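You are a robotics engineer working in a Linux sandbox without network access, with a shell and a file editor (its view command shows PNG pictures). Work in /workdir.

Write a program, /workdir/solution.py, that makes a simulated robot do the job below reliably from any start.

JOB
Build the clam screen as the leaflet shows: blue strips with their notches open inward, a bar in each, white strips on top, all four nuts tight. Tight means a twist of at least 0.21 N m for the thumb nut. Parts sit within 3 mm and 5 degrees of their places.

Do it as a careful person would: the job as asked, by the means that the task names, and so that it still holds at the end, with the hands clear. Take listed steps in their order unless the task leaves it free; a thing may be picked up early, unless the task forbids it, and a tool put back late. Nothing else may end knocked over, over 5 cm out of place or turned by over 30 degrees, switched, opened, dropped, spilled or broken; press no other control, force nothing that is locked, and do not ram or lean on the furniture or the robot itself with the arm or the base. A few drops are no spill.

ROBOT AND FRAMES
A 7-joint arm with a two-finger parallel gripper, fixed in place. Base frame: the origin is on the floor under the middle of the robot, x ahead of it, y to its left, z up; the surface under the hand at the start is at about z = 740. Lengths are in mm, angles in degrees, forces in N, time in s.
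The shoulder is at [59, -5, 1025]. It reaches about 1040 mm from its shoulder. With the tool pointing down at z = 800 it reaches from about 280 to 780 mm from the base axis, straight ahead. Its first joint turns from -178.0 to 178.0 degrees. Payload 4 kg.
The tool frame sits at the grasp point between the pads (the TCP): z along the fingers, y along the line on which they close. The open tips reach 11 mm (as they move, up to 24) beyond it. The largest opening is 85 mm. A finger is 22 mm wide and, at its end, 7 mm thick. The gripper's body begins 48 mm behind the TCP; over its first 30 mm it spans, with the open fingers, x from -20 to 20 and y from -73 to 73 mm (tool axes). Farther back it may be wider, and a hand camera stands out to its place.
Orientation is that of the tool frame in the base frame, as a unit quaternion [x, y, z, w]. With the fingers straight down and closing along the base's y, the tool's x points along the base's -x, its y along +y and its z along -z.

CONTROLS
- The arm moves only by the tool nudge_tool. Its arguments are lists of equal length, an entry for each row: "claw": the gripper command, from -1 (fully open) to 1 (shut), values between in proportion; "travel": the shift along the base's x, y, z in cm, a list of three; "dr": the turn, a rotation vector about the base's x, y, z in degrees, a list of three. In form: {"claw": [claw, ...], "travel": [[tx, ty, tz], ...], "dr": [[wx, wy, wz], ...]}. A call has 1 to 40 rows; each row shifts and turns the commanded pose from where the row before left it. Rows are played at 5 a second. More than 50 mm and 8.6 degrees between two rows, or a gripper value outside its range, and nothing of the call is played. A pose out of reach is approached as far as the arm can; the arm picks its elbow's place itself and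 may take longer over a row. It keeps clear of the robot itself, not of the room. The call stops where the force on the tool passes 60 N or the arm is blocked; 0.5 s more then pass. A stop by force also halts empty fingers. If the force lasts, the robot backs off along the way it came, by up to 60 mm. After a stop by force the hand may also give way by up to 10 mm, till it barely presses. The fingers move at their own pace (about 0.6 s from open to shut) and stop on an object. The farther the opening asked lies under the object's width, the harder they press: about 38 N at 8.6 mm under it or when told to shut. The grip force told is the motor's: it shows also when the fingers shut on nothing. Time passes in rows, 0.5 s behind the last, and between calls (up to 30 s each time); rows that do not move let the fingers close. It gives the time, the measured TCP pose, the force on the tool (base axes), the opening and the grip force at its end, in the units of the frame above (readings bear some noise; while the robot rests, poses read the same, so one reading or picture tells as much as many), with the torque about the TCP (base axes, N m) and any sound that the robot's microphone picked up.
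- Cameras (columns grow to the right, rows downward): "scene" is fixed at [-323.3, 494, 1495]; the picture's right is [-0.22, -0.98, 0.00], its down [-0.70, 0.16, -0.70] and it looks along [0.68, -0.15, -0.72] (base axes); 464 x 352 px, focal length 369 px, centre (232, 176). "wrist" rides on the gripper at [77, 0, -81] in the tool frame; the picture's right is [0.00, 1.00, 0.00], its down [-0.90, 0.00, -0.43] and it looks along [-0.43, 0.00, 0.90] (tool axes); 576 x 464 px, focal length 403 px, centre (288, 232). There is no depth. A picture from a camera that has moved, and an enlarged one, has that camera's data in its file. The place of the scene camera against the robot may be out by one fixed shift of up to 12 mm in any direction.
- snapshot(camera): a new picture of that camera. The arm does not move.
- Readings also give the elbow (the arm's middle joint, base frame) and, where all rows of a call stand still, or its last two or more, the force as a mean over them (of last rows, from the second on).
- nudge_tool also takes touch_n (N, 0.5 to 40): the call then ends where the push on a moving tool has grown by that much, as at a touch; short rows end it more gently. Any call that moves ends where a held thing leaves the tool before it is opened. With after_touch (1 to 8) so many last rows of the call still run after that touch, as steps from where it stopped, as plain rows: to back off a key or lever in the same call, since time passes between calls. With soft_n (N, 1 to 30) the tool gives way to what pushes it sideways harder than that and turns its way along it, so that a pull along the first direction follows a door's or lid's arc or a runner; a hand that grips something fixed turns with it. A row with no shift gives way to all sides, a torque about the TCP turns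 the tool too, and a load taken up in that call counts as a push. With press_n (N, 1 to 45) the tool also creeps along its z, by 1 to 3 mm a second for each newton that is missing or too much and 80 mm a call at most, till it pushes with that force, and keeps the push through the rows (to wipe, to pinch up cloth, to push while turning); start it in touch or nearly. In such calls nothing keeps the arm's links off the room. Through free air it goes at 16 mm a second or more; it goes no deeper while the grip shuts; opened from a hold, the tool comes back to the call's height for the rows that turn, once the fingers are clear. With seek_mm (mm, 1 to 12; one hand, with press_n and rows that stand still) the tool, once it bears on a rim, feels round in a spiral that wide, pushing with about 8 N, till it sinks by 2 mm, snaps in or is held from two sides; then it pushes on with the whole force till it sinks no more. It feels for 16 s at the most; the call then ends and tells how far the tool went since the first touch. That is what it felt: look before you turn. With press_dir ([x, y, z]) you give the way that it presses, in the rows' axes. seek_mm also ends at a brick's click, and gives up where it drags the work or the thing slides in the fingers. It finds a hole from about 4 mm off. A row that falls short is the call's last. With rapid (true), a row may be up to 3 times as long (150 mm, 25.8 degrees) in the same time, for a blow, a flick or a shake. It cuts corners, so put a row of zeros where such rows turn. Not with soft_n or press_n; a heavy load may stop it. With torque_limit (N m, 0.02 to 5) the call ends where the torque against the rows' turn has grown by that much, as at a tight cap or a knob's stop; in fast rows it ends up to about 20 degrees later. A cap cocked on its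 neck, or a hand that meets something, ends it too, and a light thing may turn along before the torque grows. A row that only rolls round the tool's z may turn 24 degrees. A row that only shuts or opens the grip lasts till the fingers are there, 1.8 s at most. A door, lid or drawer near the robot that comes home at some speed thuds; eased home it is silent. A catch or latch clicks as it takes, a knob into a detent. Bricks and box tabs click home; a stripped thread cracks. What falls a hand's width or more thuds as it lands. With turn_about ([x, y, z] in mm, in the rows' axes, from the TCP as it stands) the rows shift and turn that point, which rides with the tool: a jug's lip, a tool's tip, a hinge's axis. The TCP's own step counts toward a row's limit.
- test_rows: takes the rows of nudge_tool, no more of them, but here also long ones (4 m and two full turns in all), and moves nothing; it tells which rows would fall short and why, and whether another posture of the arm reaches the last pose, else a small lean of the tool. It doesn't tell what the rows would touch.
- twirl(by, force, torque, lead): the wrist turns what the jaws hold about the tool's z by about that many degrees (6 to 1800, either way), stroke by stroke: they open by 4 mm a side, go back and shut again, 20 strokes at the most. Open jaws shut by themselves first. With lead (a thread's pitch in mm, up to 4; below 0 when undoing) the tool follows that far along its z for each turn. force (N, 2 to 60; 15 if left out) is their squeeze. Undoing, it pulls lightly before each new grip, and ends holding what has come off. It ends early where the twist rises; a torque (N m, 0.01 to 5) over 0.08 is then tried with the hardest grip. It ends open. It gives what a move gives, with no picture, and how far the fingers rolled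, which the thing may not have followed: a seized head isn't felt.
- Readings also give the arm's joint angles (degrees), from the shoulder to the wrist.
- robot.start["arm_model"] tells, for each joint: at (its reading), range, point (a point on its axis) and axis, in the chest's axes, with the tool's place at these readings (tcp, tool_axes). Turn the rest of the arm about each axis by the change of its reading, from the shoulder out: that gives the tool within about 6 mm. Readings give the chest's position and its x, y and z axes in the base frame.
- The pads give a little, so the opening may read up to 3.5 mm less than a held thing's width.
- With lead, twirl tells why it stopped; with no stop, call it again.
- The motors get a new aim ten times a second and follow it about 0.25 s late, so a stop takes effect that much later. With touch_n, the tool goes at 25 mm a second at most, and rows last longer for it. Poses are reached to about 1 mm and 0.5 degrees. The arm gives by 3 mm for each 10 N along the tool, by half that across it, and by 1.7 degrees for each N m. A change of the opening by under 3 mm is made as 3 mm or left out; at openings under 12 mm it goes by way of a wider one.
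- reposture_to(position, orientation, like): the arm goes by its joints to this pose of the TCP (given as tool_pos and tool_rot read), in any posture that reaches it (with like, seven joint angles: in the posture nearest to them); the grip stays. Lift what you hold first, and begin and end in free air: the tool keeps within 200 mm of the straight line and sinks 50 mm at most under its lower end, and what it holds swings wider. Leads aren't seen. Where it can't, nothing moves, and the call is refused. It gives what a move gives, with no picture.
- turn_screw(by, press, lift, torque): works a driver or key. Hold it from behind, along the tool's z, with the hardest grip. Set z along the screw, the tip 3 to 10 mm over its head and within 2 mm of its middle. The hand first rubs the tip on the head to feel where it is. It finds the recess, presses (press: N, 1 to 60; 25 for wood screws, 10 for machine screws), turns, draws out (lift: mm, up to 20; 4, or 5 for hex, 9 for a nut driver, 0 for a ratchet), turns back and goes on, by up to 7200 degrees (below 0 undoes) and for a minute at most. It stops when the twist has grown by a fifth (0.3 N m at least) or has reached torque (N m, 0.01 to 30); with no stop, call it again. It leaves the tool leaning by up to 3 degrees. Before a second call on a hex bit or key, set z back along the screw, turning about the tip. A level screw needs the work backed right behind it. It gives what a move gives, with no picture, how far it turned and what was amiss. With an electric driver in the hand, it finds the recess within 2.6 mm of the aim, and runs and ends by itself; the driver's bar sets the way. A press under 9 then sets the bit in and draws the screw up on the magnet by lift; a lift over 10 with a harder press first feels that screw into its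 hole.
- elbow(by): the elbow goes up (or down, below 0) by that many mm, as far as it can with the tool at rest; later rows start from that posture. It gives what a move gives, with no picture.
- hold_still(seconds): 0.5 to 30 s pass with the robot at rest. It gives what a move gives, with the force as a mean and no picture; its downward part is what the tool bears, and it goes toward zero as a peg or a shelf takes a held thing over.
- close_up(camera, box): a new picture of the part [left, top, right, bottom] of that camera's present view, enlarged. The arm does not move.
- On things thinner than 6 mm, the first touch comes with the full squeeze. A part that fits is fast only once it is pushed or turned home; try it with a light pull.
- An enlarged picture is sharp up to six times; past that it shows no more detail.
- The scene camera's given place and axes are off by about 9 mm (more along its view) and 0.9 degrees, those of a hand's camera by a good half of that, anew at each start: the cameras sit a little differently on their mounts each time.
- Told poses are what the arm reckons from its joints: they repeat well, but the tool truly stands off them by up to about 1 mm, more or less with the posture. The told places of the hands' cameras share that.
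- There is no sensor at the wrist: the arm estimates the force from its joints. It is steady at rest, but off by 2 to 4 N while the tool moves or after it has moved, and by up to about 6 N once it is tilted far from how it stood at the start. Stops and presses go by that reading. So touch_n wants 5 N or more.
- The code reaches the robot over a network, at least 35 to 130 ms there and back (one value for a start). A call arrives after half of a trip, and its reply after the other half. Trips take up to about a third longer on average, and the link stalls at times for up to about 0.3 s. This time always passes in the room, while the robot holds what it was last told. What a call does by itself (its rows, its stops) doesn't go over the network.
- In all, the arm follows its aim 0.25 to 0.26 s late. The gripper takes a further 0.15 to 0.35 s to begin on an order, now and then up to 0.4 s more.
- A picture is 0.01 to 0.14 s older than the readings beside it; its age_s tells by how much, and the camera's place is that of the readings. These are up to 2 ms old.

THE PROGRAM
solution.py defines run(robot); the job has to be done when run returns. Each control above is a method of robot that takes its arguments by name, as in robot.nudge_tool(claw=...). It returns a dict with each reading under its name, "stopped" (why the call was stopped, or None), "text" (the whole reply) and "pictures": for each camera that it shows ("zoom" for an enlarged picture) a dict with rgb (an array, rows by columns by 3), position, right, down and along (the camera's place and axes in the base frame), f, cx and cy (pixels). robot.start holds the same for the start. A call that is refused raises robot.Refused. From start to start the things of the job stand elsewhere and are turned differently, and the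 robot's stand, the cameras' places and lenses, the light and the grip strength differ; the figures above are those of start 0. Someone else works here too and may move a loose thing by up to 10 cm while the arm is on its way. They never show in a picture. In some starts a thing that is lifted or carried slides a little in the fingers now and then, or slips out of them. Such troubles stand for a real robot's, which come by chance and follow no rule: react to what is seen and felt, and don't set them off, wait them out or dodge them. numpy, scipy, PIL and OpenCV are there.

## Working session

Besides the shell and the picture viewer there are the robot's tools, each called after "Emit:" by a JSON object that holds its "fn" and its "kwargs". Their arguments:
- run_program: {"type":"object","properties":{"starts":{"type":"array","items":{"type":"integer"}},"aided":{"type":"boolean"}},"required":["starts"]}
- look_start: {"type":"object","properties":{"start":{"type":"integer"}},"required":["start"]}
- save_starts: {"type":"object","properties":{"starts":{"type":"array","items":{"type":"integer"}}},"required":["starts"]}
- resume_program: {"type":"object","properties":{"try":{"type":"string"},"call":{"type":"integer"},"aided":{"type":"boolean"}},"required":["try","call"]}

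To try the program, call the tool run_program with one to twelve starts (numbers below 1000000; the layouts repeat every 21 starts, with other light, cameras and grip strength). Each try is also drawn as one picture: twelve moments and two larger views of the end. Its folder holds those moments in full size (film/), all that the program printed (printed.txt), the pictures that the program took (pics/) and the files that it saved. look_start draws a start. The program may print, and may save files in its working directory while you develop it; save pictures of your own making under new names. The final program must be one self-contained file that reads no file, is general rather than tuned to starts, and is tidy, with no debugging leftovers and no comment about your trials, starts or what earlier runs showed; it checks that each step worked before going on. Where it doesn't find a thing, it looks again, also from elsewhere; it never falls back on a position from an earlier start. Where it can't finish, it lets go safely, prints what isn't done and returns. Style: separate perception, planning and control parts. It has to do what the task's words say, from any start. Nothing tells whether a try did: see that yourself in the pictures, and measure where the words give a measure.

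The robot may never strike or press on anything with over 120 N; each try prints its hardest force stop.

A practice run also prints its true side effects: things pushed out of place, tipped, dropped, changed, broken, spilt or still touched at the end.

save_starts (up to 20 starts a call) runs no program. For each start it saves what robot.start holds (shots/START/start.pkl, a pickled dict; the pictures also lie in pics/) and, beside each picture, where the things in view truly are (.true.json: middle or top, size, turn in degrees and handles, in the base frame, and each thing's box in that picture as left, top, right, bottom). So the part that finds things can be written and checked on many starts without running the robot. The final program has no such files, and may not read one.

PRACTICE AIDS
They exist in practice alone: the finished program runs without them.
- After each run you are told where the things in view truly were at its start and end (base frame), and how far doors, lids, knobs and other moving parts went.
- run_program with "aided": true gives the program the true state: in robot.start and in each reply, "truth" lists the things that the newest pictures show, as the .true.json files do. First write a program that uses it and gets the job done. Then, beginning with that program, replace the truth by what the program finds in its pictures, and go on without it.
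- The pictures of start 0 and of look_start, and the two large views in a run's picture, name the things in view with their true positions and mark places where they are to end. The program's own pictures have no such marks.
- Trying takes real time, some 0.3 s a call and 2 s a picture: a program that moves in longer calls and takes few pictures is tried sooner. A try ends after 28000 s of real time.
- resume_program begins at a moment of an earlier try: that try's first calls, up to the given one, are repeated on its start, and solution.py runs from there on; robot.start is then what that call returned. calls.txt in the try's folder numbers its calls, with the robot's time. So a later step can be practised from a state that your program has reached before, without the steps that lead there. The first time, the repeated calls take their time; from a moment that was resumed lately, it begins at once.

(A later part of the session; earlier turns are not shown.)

```bash
cd /workdir; sed -n 261,503p src/30_plan.py; cat src/40_arm.py
```

```text
    # grasps

    def can_take(self, part, seat):
        """Whether a part can be taken for this seat as it lies, and hasn't been missed there twice."""
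        with contextlib.suppress(Trouble):
            return not part.overturned and self.misses_on(part) < 2 and bool(self.grasp([part], seat))
        return False

    def easiest(self, parts, seat):
        parts = [part for part in parts if self.misses_on(part) < 2] or parts
        try:
            return self.grasp(parts, seat)[0]
        except Trouble:
            return min(parts, key=lambda part: abs(span(part.pose.p, self.reach.shoulder) - 500))

    def tool_on(self, part, pitch, roll, opening):
        """The tool in a part's axes: the tips low on it, and its hole or end in the camera's sight."""
        hand = hand_pose((0, 0, 0), 0, pitch, roll)
        tip = hand((0, 0, fingertip(SIZE[part.kind][1])))
        lowest = hand(finger_points(opening))[:, 2].min()
        floor = 1.5 - (RACK_LIFT if part.pose.p[2] > TABLE + 1 and part.kind == "bar" else 0)
        z = max(TIP_HEIGHT[part.kind] - tip[2] - (part.kind == "nut") * 0.15 * abs(pitch), floor - lowest)
        pad = hand((0, 0, (z - SIZE[part.kind][2] * 0.6) / -hand.R[2, 2]))
        if part.kind == "nut":
            return hand.moved((-pad[0], -pad[1], z))
        farthest = 26.0 if part.kind == "bar" else 95.0
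        x = min(self.sighting(part, hand.at_height(z)).p[0], farthest - pad[0])
        return hand.moved((x, -pad[1], z))

    def sighting(self, part, tool):
        """The tool shifted along a part until the part's hole or end is well inside the picture."""
        if part.kind not in MARKS:
            return tool
        mark_x, mark_z = MARKS[part.kind]
        camera = tool @ self.eye.mount
        ray = camera.R @ (0, -0.42, 1)
        return tool.moved((mark_x - camera.p[0] - ray[0] * (camera.p[2] - mark_z) / -ray[2], 0, 0))

    def grasp(self, parts, seat=None):
        """The easiest way to take one of these parts such that it can then go to this seat."""
        kind, options = parts[0].kind, []
        turns = range(0, 360, 30) if kind == "nut" else (0, 180)
        for pitch in PITCHES:
            hold = self.tool_on(parts[0], pitch, 0, OPENINGS[kind][0])
            ways = [(self._seat_effort(way, hold), way) for way in map(seat.turned, turns)] if seat else [(0, None)]
            for part, turn, roll in itertools.product(parts, turns, ROLLS[kind]):
                turned = part.turned(turn)
                cost, way = min((item for item in ways if not (seat and turned.wall) or item[1].wall == turned.wall),
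                                key=lambda item: item[0])
                if cost < np.inf:
                    tool = turned.pose @ self.tool_on(part, pitch, roll, OPENINGS[kind][0])
                    cost += (abs(pitch) / 7) ** 1.5 / 2 + abs(roll) / (10 if kind == "bar" else 2.5)
                    cost += self.reach.effort_over(tool) + 4 * (1 - part.score) + self._doubt(tool)
                    options.append((cost, part, turned, pitch, roll, way))
        for margin in (3.0, 1.0):
            for _, part, turned, pitch, roll, way in cheapest_first(options)[:120]:
                for opening in OPENINGS[kind]:
                    pick = self.tool_on(part, pitch, roll, opening)
                    sight = self.sighting(part, pick.moved(HOVER * UP))
                    tools = [turned.pose @ tool for tool in (pick, pick.moved(8 * UP), pick.moved(HOVER * UP), sight)]
                    if self.clearance(tools, opening, but=part) > margin and not self.pinches_frame(tools[0], opening):
                        return part, Grasp(turned, sight, pick, self.tool_on(part, pitch, 0, opening), opening, way)
        raise Trouble(f"found no way to take the {kind}")

    def rough_grasp(self, part):
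        """The tool pose and opening for taking a strip or bar that lies anyhow."""
        kind, options = part.kind, []
        for pitch, roll, opening in itertools.product(PITCHES + (-32, 32), ROLLS[kind], OPENINGS[kind]):
            hold = self.tool_on(part, pitch, roll, opening)
            for turn, shift in itertools.product((0, 180), np.linspace(-0.42, 0.42, 13) * SIZE[kind][0]):
                tool = part.turned(turn).pose @ hold.moved((shift - hold.p[0], 0, 0))
                options.append((abs(pitch) / 10 + abs(roll) / 5 + (shift / 60) ** 2, tool, opening))
        return self._roomiest(options)

    def righting_grasp(self, nut):
        """The tool pose and opening for taking a fallen nut, and the pitch to swing to before letting it go.

        The swing leaves the nut to drop upright, or from upside down onto its rim. Where there is no room
        for that, the nut is only carried off as it lies.
        """
        tilt, middle, options = nut.pose.tilt, nut.pose((0, 0, np.mean(WHEEL[1:]))), []
        floor = max(TABLE, nut.pose(nut_outline())[:, 2].min() - 5)
        for turn, first in itertools.product(range(0, 360, 15), SWING):
            heading = bearing(nut.pose.R[:, 2]) + turn
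            hand = hand_pose((0, 0, 0), heading, first)
            tool = hand.moved(middle - hand((0, 0, fingertip(2 * WHEEL[0]) - 9)))
            tool = tool.moved(max(0, floor + 1.5 - tool(finger_points(2 * WHEEL[0]))[:, 2].min()) * UP)
            skew = 8 * abs(hand.R[:, 1] @ nut.pose.R[:, 2])
            for last in SWING:
                left = (hand_pose((0, 0, 0), heading, last) @ hand.inverse @ nut.pose).tilt
                gains = left < 25 or left < tilt - 72
                if gains or last == first:
                    cost = skew + (left / 10 if gains else 10 + tilt / 20) + (abs(first) + abs(last)) / 40
                    options += [(cost, tool, opening, last) for opening in (44, 38, 33)]
        return self._roomiest(options)

    def tipping_pose(self, held):
        """The tool's pose that leans the held strip on its -y edge, across the rails and a blue strip fitted there.

        Only so high off the table can the hand lean far enough for the strip to sink over when it is let go.
        """
        rise, options = TOOTH_TOP * len(self.scene.fitted), []
        rails = self.scene.frame @ Pose((0, 0, RAIL_TOP + rise / 2), euler("x", bearing((2 * STUD_Y, rise))))
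        leaning = Pose(R=euler("x", TIPPING)) @ Pose((0, SIZE[held.kind][1] / 2, 0)) @ held.pose.inverse
        places = itertools.product((0, -31, 31, -62, 62), (0, -25, 25))
        for (x, y), side, skew in itertools.product(places, (90, 270), (0, -15, 15, -30, 30)):
            tool = rails @ Pose.level(x, y, 0, side + skew) @ leaning
            options.append((self.reach.effort_over(tool) + abs(skew) / 10 + np.hypot(x, y) / 50, tool))
        for _, tool in cheapest_first(options):
            if min(self.clearance([tool], TIPPING_OPENING), self.clearance([tool.moved(12 * UP)], 0, held)) > 6:
                return tool
        raise Trouble("there is no room to turn the blue strip over")

    def _roomiest(self, options):
        """The best of (cost, tool, opening, ...) once effort and lack of room count too; without its cost."""
        rated = [(cost + self.reach.effort_over(tool) + self._doubt(tool) - opening / 10, tool, opening, *rest)
                 for cost, tool, opening, *rest in options]
        best, least = None, np.inf
        for cost, tool, opening, *rest in cheapest_first(rated):
            if cost >= least:
                break
            room = self.clearance([tool.moved(rise * UP) for rise in (0, 8, HOVER)], opening)
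            cost += 2 * max(0, 4 - room) + 3 * max(0, -room)
            if cost < least and not self.pinches_frame(tool, opening):
                best, least = (tool, opening, *rest), cost
        if best is None:
            raise Trouble("can't reach the fallen part")
        return best

    def misses_on(self, part):
        """How many picks have failed where this part lies."""
        return sum(part.box.distance(np.r_[failed.p[:2], part.axis[:, 2].mean()]) < 12 for failed in self.failed_picks)

    def _doubt(self, tool):
        """Extra cost of a pick for each that failed at the same place, more so if it was turned the same."""
        return sum(1 + (np.linalg.norm(tool.turn_to(failed)) < 5)
                   for failed in self.failed_picks if span(tool.p, failed.p) < 18)

    def _seat_effort(self, seat, hold):
        frame = self.scene.frame
        tools = [frame @ seat.pose @ hold, frame @ beside(seat) @ hold]
        if self.clearance(tools, OPENINGS[seat.kind][0], boxes=leaflet_boxes(self.scene.leaflet)) < 8:
            return np.inf
        return max(self.reach.effort_over(tools[0]), self.reach.effort(tools[1]))

    # moving the frame, and things out of its way

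    def workable(self, frame, spare=0.0):
        """Whether the upright hand can turn right round over each stud."""
        for stud in frame(lattice((-STUD_X, STUD_X), (-STUD_Y, STUD_Y), SEAT["nut"] + 28)):
            outward = unit(self.reach.azimuth(stud))
            for shift in (spare * outward + 30 * UP, -spare * outward):
                if np.isinf(self.reach.effort(hand_pose(stud + shift, bearing(outward)))):
                    return False
            sweep = stud + 106 * unit(np.arange(0.0, 360.0, 10.0)) + 68 * UP
            if leaflet_boxes(self.scene.leaflet)[0].distance(sweep) < 8 + spare:
                return False
        return True

    def frame_move(self):
        """The workable place that the frame can be drawn to most easily, with only nuts in the way."""
        frame, best, least = self.scene.frame, None, np.inf
        steps = lattice(np.arange(-200, 201, 8), np.arange(-200, 201, 8), np.arange(-27, 28, 3))
        lengths = np.linalg.norm(steps * (1, 1, 2.5), axis=1)
        for k in np.argsort(lengths):
            if lengths[k] > least:
                break
            goal = Pose.level(*(frame.p[:2] + steps[k, :2]), TABLE, frame.heading + steps[k, 2])
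            corners = goal(lattice(*[(-half, half) for half in FRAME_HALF], 0))
            if self.scene.inset(corners).min() > 15 and self.workable(goal, 8.0):
                cost = lengths[k] + sum(4 * lack if lack <= ROOM_SLACK else 40 if part.kind == "nut" else np.inf
                                        for part, lack in self._crowding(goal))
                if cost < least:
                    best, least = goal, cost
        if best is None:
            raise Trouble("found no place for the frame within reach")
        return best

    def _crowding(self, goal):
        """Each loose part, with how much of the room beside it the frame would take on its way to goal."""
        areas = swept(self.scene.frame, goal)
        for part in self.scene.loose:
            gaps = [area.distance(part.outline()) for area in areas]
            yield part, max(0.0, min(gaps[0], ROOM[part.kind]) - min(gaps))

    def in_the_way(self, goal):
        return [part for part, lack in self._crowding(goal) if lack > ROOM_SLACK]

    def frame_hold(self, goal):
        """How to draw the frame toward goal: the tool in the frame's axes, the width gripped, the place reached.

        A bare frame is led by a rail. One with parts on it is towed by an end plate, and trails behind that.
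        """
        frame, options = self.scene.frame, []
        if self.scene.fitted:
            width = FRAME_HALF[0] - PLATE_INNER
            for end in lattice((-PLATE_INNER - width / 2, PLATE_INNER + width / 2), 0, 0):
                place = Pose.level(*goal(end), bearing(end[0] * (goal(end) - frame(-0.6 * end)))) @ Pose(-end)
                lag = span(place(-end), goal(-end))
                options += [(lag / 5 + abs(pitch) / 10, hand_pose(end + 40 * UP, heading, pitch), place)
                            for heading, pitch in itertools.product((90, 270), PITCHES)]
        else:
            width = FRAME_HALF[1] - RAIL_INNER
            options = [(abs(x) / 40, hand_pose((x, y, 30), heading), goal)
                       for x, y, heading in itertools.product((0, -40, 40, -80, 80), (-STUD_Y, STUD_Y), (0, 180))]
        rated = [(cost + max(self.reach.effort((at @ hold).at_height(TRANSIT)) for at in (frame, place)), hold, place)
                 for cost, hold, place in options if self.clearance([frame @ hold], width + 16) > 3]
        cost, hold, place = min(rated, key=lambda option: option[0], default=(np.inf, None, None))
        if np.isinf(cost):
            raise Trouble("can't reach the frame")
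        return hold, width, place

    def free_spot(self, held, frame):
        """A place on bare table for the held part, off the frame's way to this place; None if there is none."""
        best, least = None, np.inf
        for cost, x, y, heading in self._vacancies(held, frame):
            if cost >= least:
                break
            place = Pose.level(x, y, TABLE, heading)
            tool = place @ held.pose.inverse
            cost += 1.5 * (self.reach.effort(tool.at_height(TRANSIT)) + self.reach.effort(tool))
            if cost < least and self.clearance([tool], OPENINGS[held.kind][0]) > 8:
                best, least = place, cost
        return best

    def _vacancies(self, held, frame):
        """Rows of (cost, x, y, heading) where a part could lie; the roomy ones near the frame first."""
        scene, around = self.scene, np.arange(-17, 18) * CELL
        room = np.min([box.distances(SURROUNDINGS) for box in self.obstacles() + swept(scene.frame, frame, 6.0)], 0)
        inset = scene.inset(SURROUNDINGS)
        merit = np.where(scene.bare & (room > 6) & (inset > 10), np.minimum(room, 38) + np.minimum(inset, 38), 0)
        radius, way = (np.linalg.norm((SURROUNDINGS - point)[..., :2], axis=-1)
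                       for point in (self.reach.shoulder, frame.p))
        rows = []
        for heading in range(0, 360, 15):
            footprint = held.at(Pose.level(heading=heading)).box.distances(plan_grid(around, around, 0)) < 9
            worst = cv2.erode(merit, footprint.astype(np.uint8))
            free = (worst > 0) & (330 < radius) & (radius < 770)
            rows.append(np.c_[(way / 300 - worst / 8)[free], SURROUNDINGS[free, :2], np.full(free.sum(), heading)])
        rows = np.vstack(rows)
        return rows[rows[:, 0].argsort()]

# ------------------------------------------------------------------- control

class Arm:
    """Plays poses on the robot, and keeps track of the pose that it is commanded to."""

    ROWS = 40
    TOUCH = 8.0

    def __init__(self, robot):
        self.robot = robot
        self.opening, self.holding = FULL_OPENING, False
        self._read(robot.start)

    def _read(self, reply, aim=None):
        self.pose = Pose(reply["tool_pos"], Rotation.from_quat(reply["tool_rot"]).as_matrix())
        self.width, self.joints = reply["width"], reply["joint angles"]
        self.aim = self.pose if aim is None or reply["stopped"] else aim
        return reply

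    def _rows(self, poses, openings):
        path = [self.aim] + poses
        return {"claw": [1 - 2 * opening / FULL_OPENING for opening in openings],
                "travel": [((b.p - a.p) / 10).tolist() for a, b in zip(path, poses)],
                "dr": [a.turn_to(b).tolist() for a, b in zip(path, poses)]}

    def _play(self, poses, openings=None, **options):
        """Runs through the poses, a row each; returns why it was stopped, if it was."""
        openings = openings or [self.opening] * len(poses)
        self.holding &= openings[-1] == 0
        for k in range(0, len(poses), self.ROWS):
            path, grips = poses[k:k + self.ROWS], openings[k:k + self.ROWS]
            stopped = self._read(self.robot.nudge_tool(**self._rows(path, grips), **options), path[-1])["stopped"]
            self.opening = grips[-1]
            if (self.holding and self.width < 5) or "left the tool" in (stopped or ""):
                self.holding = False
                raise Slip("the part slipped out of the fingers")
            if stopped:
                return stopped
        return None

    @staticmethod
    def _line(start, goal, pace):
        count = max(np.linalg.norm(goal.p - start.p) / pace, np.linalg.norm(start.turn_to(goal)) / 7.5, 1)
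        return [start.toward(goal, share) for share in np.linspace(0, 1, int(np.ceil(count)) + 1)[1:]]

    def passes(self, poses):
        """Whether the robot can follow these poses without reaching a joint's end or meeting its own body."""
        poses = poses[::-1][::len(poses) // self.ROWS + 1][::-1]
        return "fall short" not in self.robot.test_rows(**self._rows(poses, [self.opening] * len(poses)))["text"]

    def follow(self, poses, opening=None):
        """Moves through free air and comes to rest; a new opening is taken at carrying height."""
        poses = self._line(self.aim, poses[0], 45) + poses[1:] + poses[-1:] * 2
        high = np.maximum.accumulate([pose.p[2] > TRANSIT - 2 for pose in poses])
        stopped = self._play(poses, [opening if up and opening is not None else self.opening for up in high])
        miss, turn = np.linalg.norm(self.pose.p - self.aim.p), np.linalg.norm(self.aim.turn_to(self.pose))
        self.aim = self.aim.toward(self.pose, 1.0 if miss > 2 or turn > 0.6 else 0.3)
        if stopped:
            raise Trouble(f"the arm was stopped: {stopped}")
        if miss > 12 or turn > 5:
            raise Shortfall("the arm fell short of its goal")

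    def move(self, goal, pace=40.0):
        self.follow(self._line(self.aim, goal, pace))

    def rise(self, height, pace=25.0):
        self.move(self.aim.moved(height * UP), pace)

    def settle(self, goal, mark=(0, 0, 0)):
        """Brings this point of the tool exactly to goal; always from above, because of the joints' friction."""
        above = goal.moved(8 * UP)
        for _ in range(5):
            self.follow(self._line(self.aim, above, 40) + self._line(above, goal, 4))
            if span(self.pose(mark), goal(mark)) < 0.55 and np.abs(self.pose.turn_to(goal)).max() < 0.2:
                return

    def feel(self, *goals, pace=4.0, force=TOUCH):
        """Moves gently through these poses; returns whether a touch ended the move."""
        poses = [pose for a, b in zip((self.aim,) + goals, goals) for pose in self._line(a, b, pace)]
        return bool(self._play(poses, touch_n=force))

    def lower_to(self, height, pace=4.0, force=TOUCH):
        return self.feel(self.aim.at_height(height), pace=pace, force=force)

    def seek(self, radius):
        """Presses down and feels round for a hole."""
        self._play([self.aim] * 4, press_n=9, seek_mm=radius, press_dir=[0, 0, -1])
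        self.aim = self.pose

    def circle(self):
        """Moves in widening rounds, bearing down so slightly that the thing below isn't dragged along."""
        low = self.aim.moved(-1.2 * UP)
        rounds = np.linspace(0.7, 3.0, 36)[:, None] * unit(36.0 * np.arange(36))
        self._play([low.moved(shift) for shift in rounds] + [low] * 3)

    def sway(self, reach):
        """Presses down lightly while the hand goes to and fro by this level vector."""
        shares = np.r_[0, 0:3, 3, 3:-3:-1, -3, -3:1, 0] / 3
        self._play([self.aim.moved(share * reach) for share in shares], press_n=8, press_dir=[0, 0, -1])
        self.aim = self.pose

    def grip(self, opening):
        """Opens or shuts the fingers; returns their width."""
        self._play([self.aim], [opening])
        self.holding = opening == 0 and self.width > 5
        return self.width

    @property
    def contorted(self):
        """Whether the elbow has wandered aside or the wrist has flipped."""
        return abs(self.joints[2]) > 35 or self.joints[5] < 0

    def straighten(self, joints):
        """Takes the posture nearest to these joint angles, if the robot finds a way; the tool ends where it is."""
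        with contextlib.suppress(self.robot.Refused):
            self._read(self.robot.reposture_to(position=self.aim.p.tolist(), like=joints.tolist(),
                                               orientation=Rotation.from_matrix(self.aim.R).as_quat().tolist()))

    def twirl(self, torque):
        """Screws a nut on for some strokes; returns the turn and whether the torque was reached."""
        reply = self._read(self.robot.twirl(by=1800, lead=THREAD, torque=torque))
        self.opening = self.width
        return abs(reply["fingers rolled"]), "torque asked for" in (reply["stopped"] or "")
```

```bash
cd /workdir; sed -n 1,300p src/50_build.py
```

```text
# ------------------------------------------------------------------- the job

GRIP_WIDTH = {"blue": 22.0, "white": 22.0, "bar": 10.0, "nut": 26.5}
NUT_TORQUE, NUT_TORQUE_LEAST = 0.4, 0.28
WALL_SHOWN = 1.8  # how much of the blue wall a seated bar leaves in sight, at the least


class Builder:
    """Carries out the leaflet's steps and checks each of them."""

    def __init__(self, robot):
        self.arm = Arm(robot)
        self.eye = Eye(robot, self.arm)
        self.scene = Scene()
        self.reach = Reach(robot.start)
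        self.planner = Planner(self.scene, self.eye, self.reach)
        self.todo = seats()
        self.site = None      # where the frame was found to be within reach
        self.held = None      # the part in the fingers, in the tool's axes
        self.origin = None    # the tool's pose when it was taken off the table
        self.seat = None      # its seat, turned the way that it goes in
        self.lost = None      # a part that has fallen, about where it should be
        self.stray = None     # a fallen bar that has been found lying flat
        self.attempt = 0      # how often the present step has failed
        self.shaken = False   # whether something has fallen on the frame since its bars were checked
        self.placed = False   # whether a part has been left on the seat that is next to do

    def build(self):
        self.get_bearings()
        while self.todo:
            self.retry(self.fit, 12)
            self.scene.fitted.append(self.todo.pop(0))
            self.placed, self.scene.decoys = False, []

    def retry(self, step, times):
        for self.attempt in range(times):
            try:
                return step()
            except Trouble as trouble:
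                self.recover(trouble)
                if self.attempt == times - 1:
                    raise

    def recover(self, trouble):
        """Takes note of a lost part, and lets go of anything that was caught by mistake."""
        if isinstance(trouble, Slip) and self.held:
            part, self.held = self.held.within(self.arm.pose), None
            seat = self.todo[0].within(self.scene.frame)
            self.placed = part.kind == seat.kind and span(part.pose.p, seat.pose.p) < 10
            if not self.placed:
                self.lost = part.on_table()
        if not self.held and self.arm.pose.p[2] < TRANSIT - 3 and self.arm.opening == 0:
            self.arm.grip(self.arm.width + 12)

    # looking

    def travel(self, goal, opening=None):
        arm = self.arm
        routes = self.planner.routes(arm.aim, arm.joints[6], goal, max(arm.width, opening or 0), self.held)
        first = next(routes)
        route = first if arm.passes(first) else next(filter(arm.passes, routes), first)
        try:
            arm.follow(route, opening)
        except Shortfall:
            self.reach.shortfalls.append(goal)
            raise

    def look_from(self, tool):
        """A view from this pose, or from as near as the arm gets; high up, a poor posture is mended first."""
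        try:
            self.travel(tool, None if self.held else FULL_OPENING)
            hampered = self.arm.contorted
        except Shortfall:
            hampered = True
        if hampered and not self.held and self.arm.pose.p[2] > TRANSIT + 60:
            self.arm.straighten(self.reach.joints(tool))
        return self.eye.look()

    def look_at(self, points, distance, slants=()):
        """A view of these points; from another place each time that the step is tried again."""
        heading, distance = self.arm.pose.heading + 25 * self.attempt, distance * (1 + 0.06 * (self.attempt % 3))
        return self.look_from(self.planner.viewpoint(points, distance, heading, slants, self.held))

    def survey(self, shift=0.0):
        return [self.look_from(self.reach.pose(np.add(stance, (-shift, -shift, 0, 0, 0, 0)))) for stance in SURVEY]

    def get_bearings(self):
        """Finds everything, and learns from the frame how the camera sits on the hand."""
        views = []
        for shift in (0, 14, 7):
            views += self.survey(shift)
            self.eye.tie_to_arm(views)
            if self.scene.note_fixtures(views):
                break
        else:
            raise Trouble("can't find the frame and the leaflet")
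        self.retry(self.calibrate, 6)
        frame = self.scene.frame
        self.scene.note_fixtures(views)
        self.scene.frame = frame
        for view in views:
            view.hide_fingers()
            self.scene.note_parts(view)
        self.scene.note_covered_table()

    def calibrate(self):
        views = [self.spot_frame()]
        for tool in self.planner.calibration_poses():
            views.append(self.look_from(tool))
            reaches = (14, 8, 4, 2, 1) if len(views) < 4 else (4, 2, 1)
            self.scene.frame = self.eye.calibrate(views, self.scene.frame, reaches)
        self.eye.tie_to_arm(views)

    def spot_frame(self):
        """Looks at the whole frame, following it if it has been moved."""
        for distance, within in ((330, 120), (420, 200), (480, 400)):
            known = self.scene.frame
            view = self.look_at(known(lattice(*[(-half, half) for half in FRAME_HALF], RAIL_TOP)), distance)
            view = view.without([self.held.within(view.tool)] if self.held else [])
            for _, pose in Chart(view, self.scene.inset).find("frame", known.p, within)[:1]:
                heading = known.heading + wrap(pose.heading - known.heading, 180)
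                self.scene.frame = Pose.level(*pose.p[:2], TABLE, heading)
                if span(pose.p, known.p) < 30:
                    return view
        raise Trouble("can't find the frame")

    def find_frame(self):
        """Measures the frame where it is spotted or, as things lying beside it can mislead, where it was."""
        known, view = self.scene.frame, self.spot_frame()
        for guess in [self.scene.frame] + [known] * (span(known.p, self.scene.frame.p) < 30):
            self.scene.frame = guess
            with contextlib.suppress(Trouble):
                self.scene.frame = Gauge(view).frame(guess, self.scene.covers, 4.0)
                return view
        raise Trouble("can't make out the frame's edges")

    # the frame

    def frame_in_reach(self):
        """Whether all work on the frame can be done where it is; once that is so, a slight shift doesn't count."""
        frame, site = self.scene.frame, self.site
        if site and span(frame.p, site.p) < 8 and abs(site.turn_to(frame)[2]) < 2:
            return True
        self.site = frame if self.planner.workable(frame) else None
        return self.site is not None

    def bring_frame_in_reach(self):
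        for _ in range(10):
            if self.frame_in_reach():
                return
            self.clear_or_draw()
        raise DeadEnd("can't bring the frame within reach")

    def clear_or_draw(self):
        """Takes one nut out of the frame's way or, if none is, draws the frame nearer."""
        goal = self.planner.frame_move()
        blocking = self.planner.in_the_way(goal)
        if blocking and not self.held:
            nuts = [nut for nut in self.look_for(blocking[0]) if span(nut.pose.p, blocking[0].pose.p) < 25]
            if not nuts:
                return
            self.pick(nuts, None)
        if self.held:
            self.scene.loose.append(self.set_down(goal))
            return
        self.scene.note_parts(self.find_frame())
        if self.planner.in_the_way(goal):
            return
        hold, width, place = self.planner.frame_hold(goal)
        tool = self.scene.frame @ hold
        self.travel(tool.moved(40 * UP), width + 16)
        if self.arm.lower_to(tool.p[2]) or abs(self.arm.grip(0) - width) > 4:
            raise Trouble("didn't get hold of the frame")
        self.arm.move(place @ hold, pace=8)
        self.scene.frame = place
        self.arm.grip(width + 16)
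        self.find_frame()

    # taking parts

    def look_for(self, part):
        """Looks at the place of a loose part; returns the parts of its kind that are seen whole there."""
        view = self.look_at(part.outline(12), 300)
        self.scene.forget(part)
        seen = [other for other in self.scene.note_parts(view) if other.kind == part.kind]
        if part.kind == "blue":
            for other in seen:
                other.wall = Gauge(view).wall_side(other.pose)
        return seen

    def find(self, seat):
        """Parts for this seat, freshly seen; if none is where it was, the table is searched."""
        for shift in (None, 5, 14, 9):
            views = self.survey(shift) if shift else []
            for view in views:
                self.scene.note_parts(view)
            for _ in range(COUNT[seat.kind] + 2):
                known = self.scene.of_kind(seat.kind)
                if known and (seen := self.look_for(self.planner.easiest(known, seat))):
                    return seen
            strangers = [part for view in views if (part := self.scene.stranger_in(view, seat.kind))]
            if strangers and shift > 5:
                self.lost = max(strangers, key=lambda part: part.score - 0.1 * self.planner.misses_on(part))
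                raise Trouble(f"a {seat.kind} part lies askew")
        raise DeadEnd(f"can't find a loose {seat.kind} part")

    def fetch(self, seat):
        """Takes a part for this seat, a stray bar first; one that can't be taken as it lies counts as fallen."""
        parts = [self.stray] if self.stray in self.scene.of_kind(seat.kind) else self.find(seat)
        handy = [part for part in parts if self.planner.can_take(part, seat)]
        if not handy:
            self.lost = min(parts, key=self.planner.misses_on)
            self.scene.forget(self.lost)
            raise Trouble(f"the {seat.kind} part lies awkwardly")
        self.pick(handy, seat)

    def pick(self, parts, seat):
        """Takes the easiest of these parts, in a way that suits the seat."""
        source, grasp = self.planner.grasp(parts, seat)
        try:
            self.held = self.close_on(grasp)
        except Trouble:
            self.planner.failed_picks.append(grasp.part.pose @ grasp.pick)
            raise
        self.seat = grasp.seat
        if source in self.scene.loose:
            self.origin = self.arm.pose
        self.scene.forget(source)
        self.arm.rise(24, pace=8)

    def close_on(self, grasp):
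        """Measures the part from close by and shuts the fingers on it; returns it in the tool's axes."""
        part, arm = grasp.part, self.arm
        self.travel(part.pose @ grasp.sight, grasp.opening)
        for _ in range(3):
            measured = Gauge(self.eye.look()).part(part, held=False)
            part = part.at(Pose.level(*measured.p[:2], part.pose.p[2], measured.heading))
            sight = part.pose @ grasp.sight
            if span(sight.p, arm.aim.p) < 4 and abs(arm.aim.turn_to(sight)[2]) < 2:
                break
            arm.move(sight)
        tool = part.pose @ grasp.pick
        arm.feel(tool.moved((HOVER - 4) * UP), tool, pace=6)
        rest = arm.pose.p[2] - tool.p[2]
        if rest > 3 and grasp.pick(finger_points(grasp.opening))[:, 2].min() + rest > 3.5:
            raise Trouble(f"the fingers met something beside the {part.kind} part")
        if rest > 2:
            arm.move(arm.aim.at_height(arm.pose.p[2]))
        if not -3.5 < arm.grip(0) - GRIP_WIDTH[part.kind] < 2.5:
            raise Trouble(f"missed the {part.kind} part")
        return part.at(grasp.hold.moved(rest * UP).inverse)

    def gauge_held(self, view):
        """Measures how the held part sits. Across the pads it can only be in the middle, and a bar in line."""
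        grip = Gauge(view).part(self.held.within(view.tool), held=True).inverse @ view.tool
        x, y, z = grip.p
        if abs(y) > 3:
            raise Trouble(f"the {self.held.kind} part sits askew in the fingers")
        turn = self.held.pose.R.T if self.held.kind == "bar" else grip.R
        self.held = self.held.at(Pose((x, 0, z), turn).inverse)

    def let_go(self, opening):
        self.arm.grip(opening)
        self.held = None

    def set_down(self, frame):
        """Puts the held part on a free spot, off the frame's way to this place, or else back where it lay."""
        place = self.planner.free_spot(self.held, frame)
        tool = place @ self.held.pose.inverse if place else self.origin
        self.travel(tool.moved(HOVER * UP))
        self.arm.lower_to(tool.p[2] - 2, pace=3)
        part = self.held.within(tool).on_table()
        self.let_go(OPENINGS[part.kind][0 if part.kind == "nut" else -1])
        return part

    # fallen parts

    def retrieve(self):
        """Finds where the lost part has landed, and moves it till it lies the right way up and in the open."""
        for _ in range(8):
            part, views = self.sight_lost()
            if part is None:
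                break
            flat = self.scene.lying_flat(views, part)
            if flat and self.planner.can_take(flat, self.todo[0] if flat.kind == self.todo[0].kind else None):
                self.scene.loose.append(flat)
                self.stray = flat if flat.kind == "bar" else None
                break
            if part.kind == "nut":
                self.right_nut(part)
            else:
                self.lay_out(part, overturned=bool(flat and flat.overturned))
        self.lost = None

    def sight_lost(self):
        """The lost part as it lies, or None if it isn't near, and views of it from above and from its sides."""
        above = self.look_at(self.lost.outline(80), 340)
        while first := self.scene.stranger_in(above, self.lost.kind, self.lost.pose.p, 170):
            views = [above] + [self.look_at(first.outline(20), 240, [unit(first.pose.heading + side)])
                               for side in ((0, 120, 240) if first.kind == "nut" else (90, 270))]
```

```bash
cd /workdir; sed -n 301,581p src/50_build.py; cat dev/tail.py
```

```text
            if part := self.scene.locate(first, views):
                self.lost = first
                self.shaken |= frame_area(self.scene.frame).distance(first.outline()) < 20
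                return part, views
            self.scene.decoys.append(first)
        return None, [above]

    def right_nut(self, nut):
        """Takes a fallen nut, and sets it down with the hand swung so that it tips toward upright."""
        tool, opening, pitch = self.planner.righting_grasp(nut)
        self.grab(nut, tool, opening)
        swung = hand_pose(self.origin.p, hand_angles(self.origin)[0], pitch)
        points = (swung @ self.held.pose)(nut_outline())
        lowest = min(points[:, 2].min(), swung(finger_points(self.arm.width))[:, 2].min() - 2)
        self.held = nut.at(swung.inverse @ Pose.level(*points.mean(0)[:2], lowest, swung.heading))
        self.lost = self.set_down(self.scene.frame)

    def lay_out(self, part, overturned):
        """Moves a strip or bar into the open; a strip that doesn't lie right gets a quarter turn toward its -y."""
        self.grab(part, *self.planner.rough_grasp(part))
        on_side = self.arm.width < GRIP_WIDTH[part.kind] - 4
        if part.kind == "blue" and (overturned or on_side):
            self.tip_on_rails()
        else:
            self.lost = self.set_down(self.scene.frame)
            if on_side:
                self.push_over(self.lost)
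        self.planner.failed_picks.clear()

    def tip_on_rails(self):
        """Leaves the held strip lying across the frame, turned onto its next face."""
        tool = self.planner.tipping_pose(self.held)
        self.travel(tool.moved(HOVER * UP))
        self.arm.lower_to(tool.p[2] - 4, pace=3)
        self.lost = self.held.within(tool).on_table()
        self.let_go(TIPPING_OPENING)
        self.arm.move(self.arm.aim @ Pose((0, 0, -45)), pace=8)

    def push_over(self, strip):
        """Lays down a strip that stands on edge between the open fingers; a rising stroke keeps it from sliding."""
        start = self.arm.aim.moved((TABLE + 9 - self.arm.aim(finger_points(self.arm.width))[:, 2].min()) * UP)
        self.arm.feel(start, start.moved(strip.pose.R @ (0, -30, 18)), pace=3)

    def grab(self, part, tool, opening):
        """Takes hold of a part whose pose is only roughly known, reaching deeper after each miss."""
        room = tool(finger_points(GRIP_WIDTH[part.kind]))[:, 2].min() - TABLE - 1
        deeper = min(1 + 3 * self.planner.misses_on(part), room)
        self.planner.failed_picks.append(tool)
        self.travel(tool.at_height(max(TRANSIT, tool.p[2] + HOVER)), opening)
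        self.arm.lower_to(tool.p[2] - deeper)
        if self.arm.pose.p[2] > tool.p[2] + 12 or not 6 < self.arm.grip(0) < GRIP_WIDTH[part.kind] + 3:
            raise Trouble(f"missed the fallen {part.kind} part")
        self.origin = self.arm.pose
        self.held = part.within(self.origin.inverse)
        self.arm.rise(30, pace=8)

    # fitting parts

    def fit(self):
        """Fills the next seat. Further attempts look for the frame anew, and some take a fresh grip."""
        seat = self.todo[0]
        if self.attempt:
            self.find_frame()
        if self.held and (self.attempt % 3 == 2 or self.lost or not self.frame_in_reach()):
            self.lost = self.set_down(self.scene.frame)
        if self.lost:
            self.retrieve()
            self.find_frame()
        self.bring_frame_in_reach()
        insert, finish = {"bar": (self.seat_bar, self.check_bar), "nut": (self.seat_nut, self.tighten)}.get(
            seat.kind, (self.seat_strip, self.check_strip))
        if not self.placed:
            if not self.held:
                if self.shaken and seat.kind == "white":
                    self.review_bars()
                self.fetch(seat)
            self.line_up()
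            insert()
            self.placed = True
        finish(seat)

    def tool_for(self, place):
        """The tool's pose that puts the held part at this place in the frame's axes."""
        return self.scene.frame @ place @ self.held.pose.inverse

    def line_up(self):
        """Measures the held part and the frame in one picture."""
        self.travel(self.tool_for(beside(self.seat)))
        view = self.eye.look()
        self.gauge_held(view)
        self.scene.frame = Gauge(view).frame(self.scene.frame, self.scene.covers + [self.held.within(view.tool)])

    def hover(self, height):
        """Holds the part exactly over its seat, with its underside this far above the table."""
        mark = self.held.pose((STUD_X if self.held.kind in ("blue", "white") else 0, 0, 0))
        self.arm.settle(self.tool_for(self.seat.pose.at_height(height)), mark)

    def underside(self):
        """How high the held part is above the table."""
        return (self.arm.pose @ self.held.pose).p[2] - TABLE

    def lower_held(self, height, pace=4.0, force=Arm.TOUCH):
        self.arm.lower_to(self.arm.pose.p[2] + height - self.underside(), pace, force)

    def work_down(self, height):
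        """Lowers the held strip, circling where a hole catches; returns whether both got down to this height."""
        holes = lattice((-STUD_X, STUD_X), 0, 0)
        for attempt in range(5):
            if attempt:
                self.arm.circle()
            self.lower_held(min(height, self.underside() - 1), pace=2, force=7)
            view = self.eye.look()
            self.gauge_held(view)
            if self.held.within(view.tool).pose(holes)[:, 2].max() < TABLE + height + 3:
                return True
        return False

    def work_home(self):
        """Works the held strip over the studs' shoulders; if one end stays up, lifts it level again.

        A hole that rests on a shoulder only tips the strip in the fingers, too slightly to be felt or seen.
        """
        home = SEAT[self.seat.kind]
        self.work_down(STUD_SHOULDER - 5.5)
        self.arm.circle()
        self.lower_held(home - 1, force=10)
        if self.underside() < home + 4:
            return True
        self.gauge_held(self.eye.look())
        self.arm.move(self.tool_for(self.seat.pose.at_height(STUD_SHOULDER + 3)), pace=4)
        self.gauge_held(self.eye.look())
        return False

    def seat_strip(self):
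        self.hover(STUD_TOP + 4)
        if not self.work_down(STUD_TOP - 8):
            raise Trouble("the strip didn't pass over both studs")
        if not any(self.work_home() for _ in range(3)):
            raise Trouble("the strip catches on a stud's shoulder")
        if self.seat.kind == "blue":
            outward = self.scene.frame.R[:, 1] * np.sign(self.seat.pose.p[1])
            self.arm.feel(self.arm.aim.moved(1.2 * outward), pace=0.6)
        self.let_go(36)

    def seat_bar(self):
        self.hover(SEAT["bar"] + 14)
        self.lower_held(SEAT["bar"] - 3, pace=3)
        if self.underside() > SEAT["bar"] + 2.2:
            self.arm.sway(3 * self.scene.frame.R[:, 1])
        if self.underside() > SEAT["bar"] + 3:
            raise Trouble("the bar didn't drop into its notches")
        self.let_go(22)

    def seat_nut(self):
        """Sets the nut on its stud. Feeling for the stud may draw the frame along."""
        self.hover(STUD_TOP + 4)
        entered = STUD_TOP - NUT_ENTRY + 2.5
        self.lower_held(STUD_TOP - NUT_ENTRY - 3, pace=2)
        if self.underside() > entered:
            self.arm.seek(3)
        if self.underside() > entered:
            raise Trouble("the nut didn't find the stud")
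        drawn = self.held.within(self.arm.pose).pose.p - self.scene.frame(self.seat.pose.p)
        self.scene.frame = self.scene.frame.moved(drawn * (1, 1, 0))
        self.let_go(44)

    # checking and finishing parts

    def missing(self, seat):
        """Notes that the seat is empty after all, and that its part may lie nearby."""
        self.placed, self.lost = False, seat.within(self.scene.frame)
        return Trouble(f"the {seat.kind} part isn't on its seat")

    def take_off(self, part, seat):
        self.pick([part], seat)
        self.placed = False

    def inspect(self, seat, distance, slanted):
        """Looks at a seat; returns a gauge for the picture, and the part as it should lie."""
        part = seat.within(self.scene.frame)
        view = self.look_at(part.outline(8), distance, [side * part.pose.R[:, 1] for side in (-1, 1) if slanted])
        self.scene.frame = Gauge(view).frame(self.scene.frame, self.scene.covers + [part])
        return Gauge(view), seat.within(self.scene.frame)

    def check_strip(self, seat):
        """Sees that the strip lies flat, and makes sure by touch if the picture leaves a doubt."""
        gauge, strip = self.inspect(seat, 240, slanted=True)
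        lift = gauge.strip_lift(strip)
        if lift is None:
            raise self.missing(seat)
        if lift > 2 and not any(self.press_home(strip, way) for way in (90, 0, 45, 135)):
            self.take_off(strip, seat)
            raise Trouble(f"the {seat.kind} strip binds on the studs")

    def press_home(self, strip, way):
        """Presses on a strip's ends and rubs those that hang on a stud; returns whether both were down."""
        down = True
        for x in (22 - STUD_X, STUD_X - 22):
            if self.touch_top(strip.pose((x, 0, SIZE[strip.kind][2])), strip.pose.heading, 14) > 4:
                self.arm.sway(2.5 * unit(strip.pose.heading + way))
                down = False
        return down

    def check_bar(self, seat):
        gauge, bar = self.inspect(seat, 200, slanted=False)
        wall = gauge.wall_beyond(bar)
        if wall is None:
            raise self.missing(seat)
        if wall < WALL_SHOWN:
            self.take_off(bar, seat)
            raise Trouble("the bar rests on a wall")

    def review_bars(self):
        """Checks the bars again while they lie open; one that has been knocked out becomes the next to do."""
        fitted = self.scene.fitted
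        for seat in [seat for seat in fitted if seat.kind == "bar" and fitted[-1].kind == "bar"]:
            gauge, bar = self.inspect(seat, 200, slanted=False)
            if (gauge.wall_beyond(bar) or 0) < WALL_SHOWN:
                fitted.remove(seat)
                self.todo.insert(0, seat)
                self.placed = True
                raise Trouble("a bar has left its notches")
        self.shaken = False

    def touch_top(self, point, heading, force=Arm.TOUCH):
        """Presses the shut fingers down onto a point; returns how far above it they stop."""
        tool = self.planner.upright(point + fingertip(0) * UP, heading)
        self.travel(tool.at_height(TRANSIT), 0)
        self.arm.lower_to(tool.p[2] - 5, force=force)
        return self.arm.pose.p[2] - tool.p[2]

    def tighten(self, seat):
        nut = seat.within(self.scene.frame)
        nut = nut.at(Pose.level(*nut.pose.p, self.arm.pose.heading))
        grip = self.planner.tool_on(nut, 0, 0, 44)
        self.travel((nut.pose @ grip).at_height(TRANSIT), 44)
        try:
            tool = Gauge(self.eye.look()).part(nut, held=False) @ grip
        except Trouble:
            raise self.missing(seat) from None
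        self.arm.settle(tool.moved(16 * UP))
        self.arm.lower_to(tool.p[2])
        if self.arm.pose.p[2] > tool.p[2] + 3:
            raise Trouble("the fingers met something beside the nut")
        way = seat.pose.p[2] - SEAT["nut"]
        if self.screw_down(way) < way - 1.5:
            top = np.r_[tool.p[:2], TABLE + SEAT["nut"] + SIZE["nut"][2]]
            if self.touch_top(top, self.arm.pose.heading) > 3.3:
                raise Trouble("the nut has stuck before reaching the strip")

    def screw_down(self, way):
        """Turns the nut till it is tight; returns how far along the thread the fingers have turned.

        Beyond the nut's whole way they can only be slipping, and the lesser torque will do.
        """
        gone = 0.0
        for _ in range(6):
            turn, tight = self.arm.twirl(NUT_TORQUE if gone < way + 0.6 else NUT_TORQUE_LEAST)
            gone += turn / 360 * THREAD
            if tight:
                return gone
        raise Trouble("the nut doesn't get tight")

    def withdraw(self):
        """Puts down what is still held, and takes the hand up and clear of the work."""
        if self.held:
            self.set_down(self.scene.frame)
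        self.travel(self.reach.pose((self.reach.azimuth(self.arm.pose.p), 470, TABLE + 330, 0, 0, 0)))


def run(robot):
    builder = Builder(robot)
    try:
        builder.build()
    except (Trouble, DeadEnd, robot.Refused) as trouble:
        missing = ", ".join(seat.kind for seat in builder.todo)
        print(f"Not finished: {trouble}. Still to fit: {missing}.")
    try:
        builder.retry(builder.withdraw, 3)
    except (Trouble, robot.Refused) as trouble:
        print(f"Could not withdraw the hand: {trouble}.")


# ---- dev logging
import warnings; warnings.simplefilter("ignore")
import pickle as _pk, time as _tm, traceback as _tb
np.set_printoptions(suppress=True, linewidth=200, precision=2)
_LOG = open("log.txt", "w", buffering=1); _S = dict(t=0.0, calls=0, pic=0, depth=0, b=None); _REC = []
def _say(*a): print(f"{_S['t']:7.1f} c{_S['calls']:<4}" + " " * _S["depth"], *a, file=_LOG)
def _fmt(x):
    if isinstance(x, Pose): return str(np.r_[x.p, Rotation.from_matrix(x.R).as_euler("ZYX", degrees=True)])
    if isinstance(x, Part): return f"{x.kind}{_fmt(x.pose)}w{x.wall}"
    if isinstance(x, View): return f"pic{x.index}"
    if isinstance(x, (list, tuple)): return "[" + ",".join(map(_fmt, x[:4])) + "]"
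    if isinstance(x, Grasp): return f"pick{x.pick.p}{np.array(hand_angles(x.pick))} o{x.opening}"
    if isinstance(x, float): return f"{x:.2f}"
    if isinstance(x, np.ndarray) and x.size > 6: return "pts"
    return str(x)[:100]
class _Robot:
    def __init__(s, r): s._r = r; s.start = r.start; s.Refused = r.Refused
    def __getattr__(s, name):
        def call(**k):
            _S["calls"] += 1
            try: o = getattr(s._r, name)(**k)
            except s._r.Refused as e: _S["calls"] -= 1; _say("REFUSED", name, e); raise
            _S["t"] = o.get("time", _S["t"])
            if o.get("truth"): _S["truth"] = _S["last"] = o["truth"]
            extra = {x: o[x] for x in o if x not in ("stopped", "text", "time", "tool_pos", "tool_rot", "wrist_force", "wrist_torque", "width", "grasp_force", "joint angles", "elbow", "chest position", "chest axes", "pictures", "truth", "mean force") and not x.startswith("joints allow")}
            if name == "test_rows":
                if "fall short" in o["text"]: _say("? test", o["text"][:200])
            elif name != "snapshot":
                opts = {x: k[x] for x in k if x not in ("claw", "travel", "dr")}
                odd = [l for l in o["text"].split("\n") if ":" not in l[:60]]
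                _say(".", name[:5], len(k.get("claw", "")), opts or "", o["tool_pos"], "F", o["wrist_force"], "w", o["width"], "q", [round(q) for q in o["joint angles"]], (o["stopped"] or "")[:110], extra or "", [l[:200] for l in odd if l != o["stopped"]] or "")
            return o
        return call
def _wrap(cls, name, quiet=False):
    f = getattr(cls, name)
    def g(self, *a, **k):
        if not quiet: _say(">", name, *map(_fmt, a), self.attempt if name == "fit" else "")
        if cls is Builder and name in ("fit", "seat_strip", "seat_bar", "seat_nut", "tighten", "withdraw", "retrieve"): _checkpoint(name)
        if cls is Gauge: _REC.append((name, self.view.index, _pk.dumps((a, k))))
        if name in ("check_strip", "check_bar", "tighten"): _say("  u", round(_S.get("u", 0), 1))
        if name == "let_go" and self.held: _S["u"] = (self.arm.pose @ self.held.pose).p[2] - TABLE
        _S["depth"] += 1
        try: r = f(self, *a, **k)
        except Trouble as e:
            _S["depth"] -= 1
            if not getattr(e, "told", 0): _say("!! TROUBLE", name, f"pic{_S['pic']}", e); e.told = 1
            raise
        _S["depth"] -= 1
        if quiet: _say("=", name, f"pic{_S['pic']}", _fmt(r))
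        if name == "part" and k.get("held"): g_ = r.inverse @ self.view.tool; _say("  grip", g_.p, np.array(hand_angles(g_)))
        if cls is Eye and name == "calibrate": _say("  mount", _fmt(self.nominal.inverse @ self.mount))
        if name in ("get_bearings",): _say("  leaflet", _fmt(self.scene.leaflet), [(p.kind, round(p.score, 2)) for p in self.scene.loose]); _say("  nuts", [p.pose.p for p in self.scene.of_kind("nut")])
        return r
    setattr(cls, name, g)
_VIEWS = {}; _CHECK = []
def _checkpoint(name):
    b = _S["b"]
    _CHECK.append((name, _S["calls"], _pk.dumps(dict(b={k: v for k, v in b.__dict__.items() if k not in ("arm", "eye", "scene", "reach", "planner", "get_bearings")}, scene=b.scene.__dict__, eye={k: v for k, v in b.eye.__dict__.items() if k not in ("robot", "arm")}, claw=b.arm.opening, aim=b.arm.aim, reach=b.reach.__dict__))))
_look = Eye.look
def _look2(self):
    v = _look(self); _S["pic"] += 1; v.index = _S["pic"]
    _VIEWS[v.index] = dict(call=_S["calls"], width=self.arm.width, reading=(v.reading.p, v.reading.R), eye=[(self.nominal.p, self.nominal.R), (self.mount.p, self.mount.R), self.offset], table=self.table_colour, truth=_S.pop("truth", None))
    return v
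Eye.look = _look2
for _n, _f in list(vars(Builder).items()):
    if callable(_f) and _n not in ("__init__", "retry", "travel", "look_from", "look_at", "tool_for", "build", "lower_held", "bring_frame_in_reach", "frame_in_reach", "missing", "inspect"): _wrap(Builder, _n, _n in ("gauge_held", "underside", "touch_top", "work_down", "work_home"))
for _n, _f in list(vars(Gauge).items()):
    if callable(_f) and _n[0] != "_": _wrap(Gauge, _n, True)
_tri = fit_in_space
def fit_in_space(first, charts):
    r = _tri(first, charts); _REC.append(("tri", charts[0].view.index, _pk.dumps((([(charts[0].view.index, first)], r), {}))))
    _say("= triangulate", charts[0].view.index, round(first.score, 2), [round(float(likeness(c.patch_fits(r.kind, r.pose))), 2) for c in charts], _fmt(r), r.axis[:, 2] - TABLE, "truth", sorted([(round(span(t["centre"], r.pose.p)), t["centre"], t["yaw"]) for t in _S.get("last") or []])[:1]); return r
_nl = nut_lie
def nut_lie(s):
    r = _nl(s); _REC.append(("lie2", s[0][0].index, _pk.dumps((([(v.index, p) for v, p in s], r), {}))))
    _say("= nut_lie", [v.index for v, _ in s], meeting_point(s), r.pose((0, 0, 8.5)), "tilt", round(r.pose.tilt), round(bearing(r.pose.R[:, 2]))); return r
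_wrap(Planner, "righting_grasp", True); _wrap(Planner, "tipping_pose", True); _wrap(Planner, "free_spot", True); _wrap(Scene, "stranger_in", True); _wrap(Scene, "lying_flat", True); _wrap(Scene, "locate", True); _wrap(Eye, "calibrate", True); _wrap(Planner, "grasp", True); _wrap(Planner, "frame_move", True)
_init = Builder.__init__
def _init2(self, robot):
    if _RESUME: robot.start = dict(robot.start, **_RESUME["start"])
    _init(self, robot); _S["b"] = self
    if _RESUME:
        import base64, io
        class U(_pk.Unpickler):
            def find_class(s, m, n): return globals()[n] if n in ("Pose", "Part", "Grasp") else super().find_class(m, n)
        st = U(io.BytesIO(base64.b64decode(_RESUME["state"]))).load()
        self.__dict__.update(st["b"]); self.scene.__dict__.update(st["scene"]); self.eye.__dict__.update(st["eye"]); self.arm.opening = st["claw"]; self.arm.holding = bool(self.held); self.arm.aim = st["aim"]; self.reach.__dict__.update(st["reach"])
        self.get_bearings = lambda: None; _S["calls"] = _RESUME["call"]
Builder.__init__ = _init2
_run = run
def run(robot):
    import sys, types
    m = sys.modules.setdefault(Pose.__module__, types.ModuleType(Pose.__module__))
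    for c in (Pose, Part, Grasp): setattr(m, c.__name__, c)
    try: _run(_Robot(robot))
    except Exception: _say(_tb.format_exc()); raise
    finally:
        _say("cpu", _tm.process_time()); _pk.dump(dict(views=_VIEWS, rec=_REC, check=_CHECK), open("log.pkl", "wb"))
        print("troubles:", sum("!! TROUBLE" in l for l in open("log.txt")))
_RESUME = None
```

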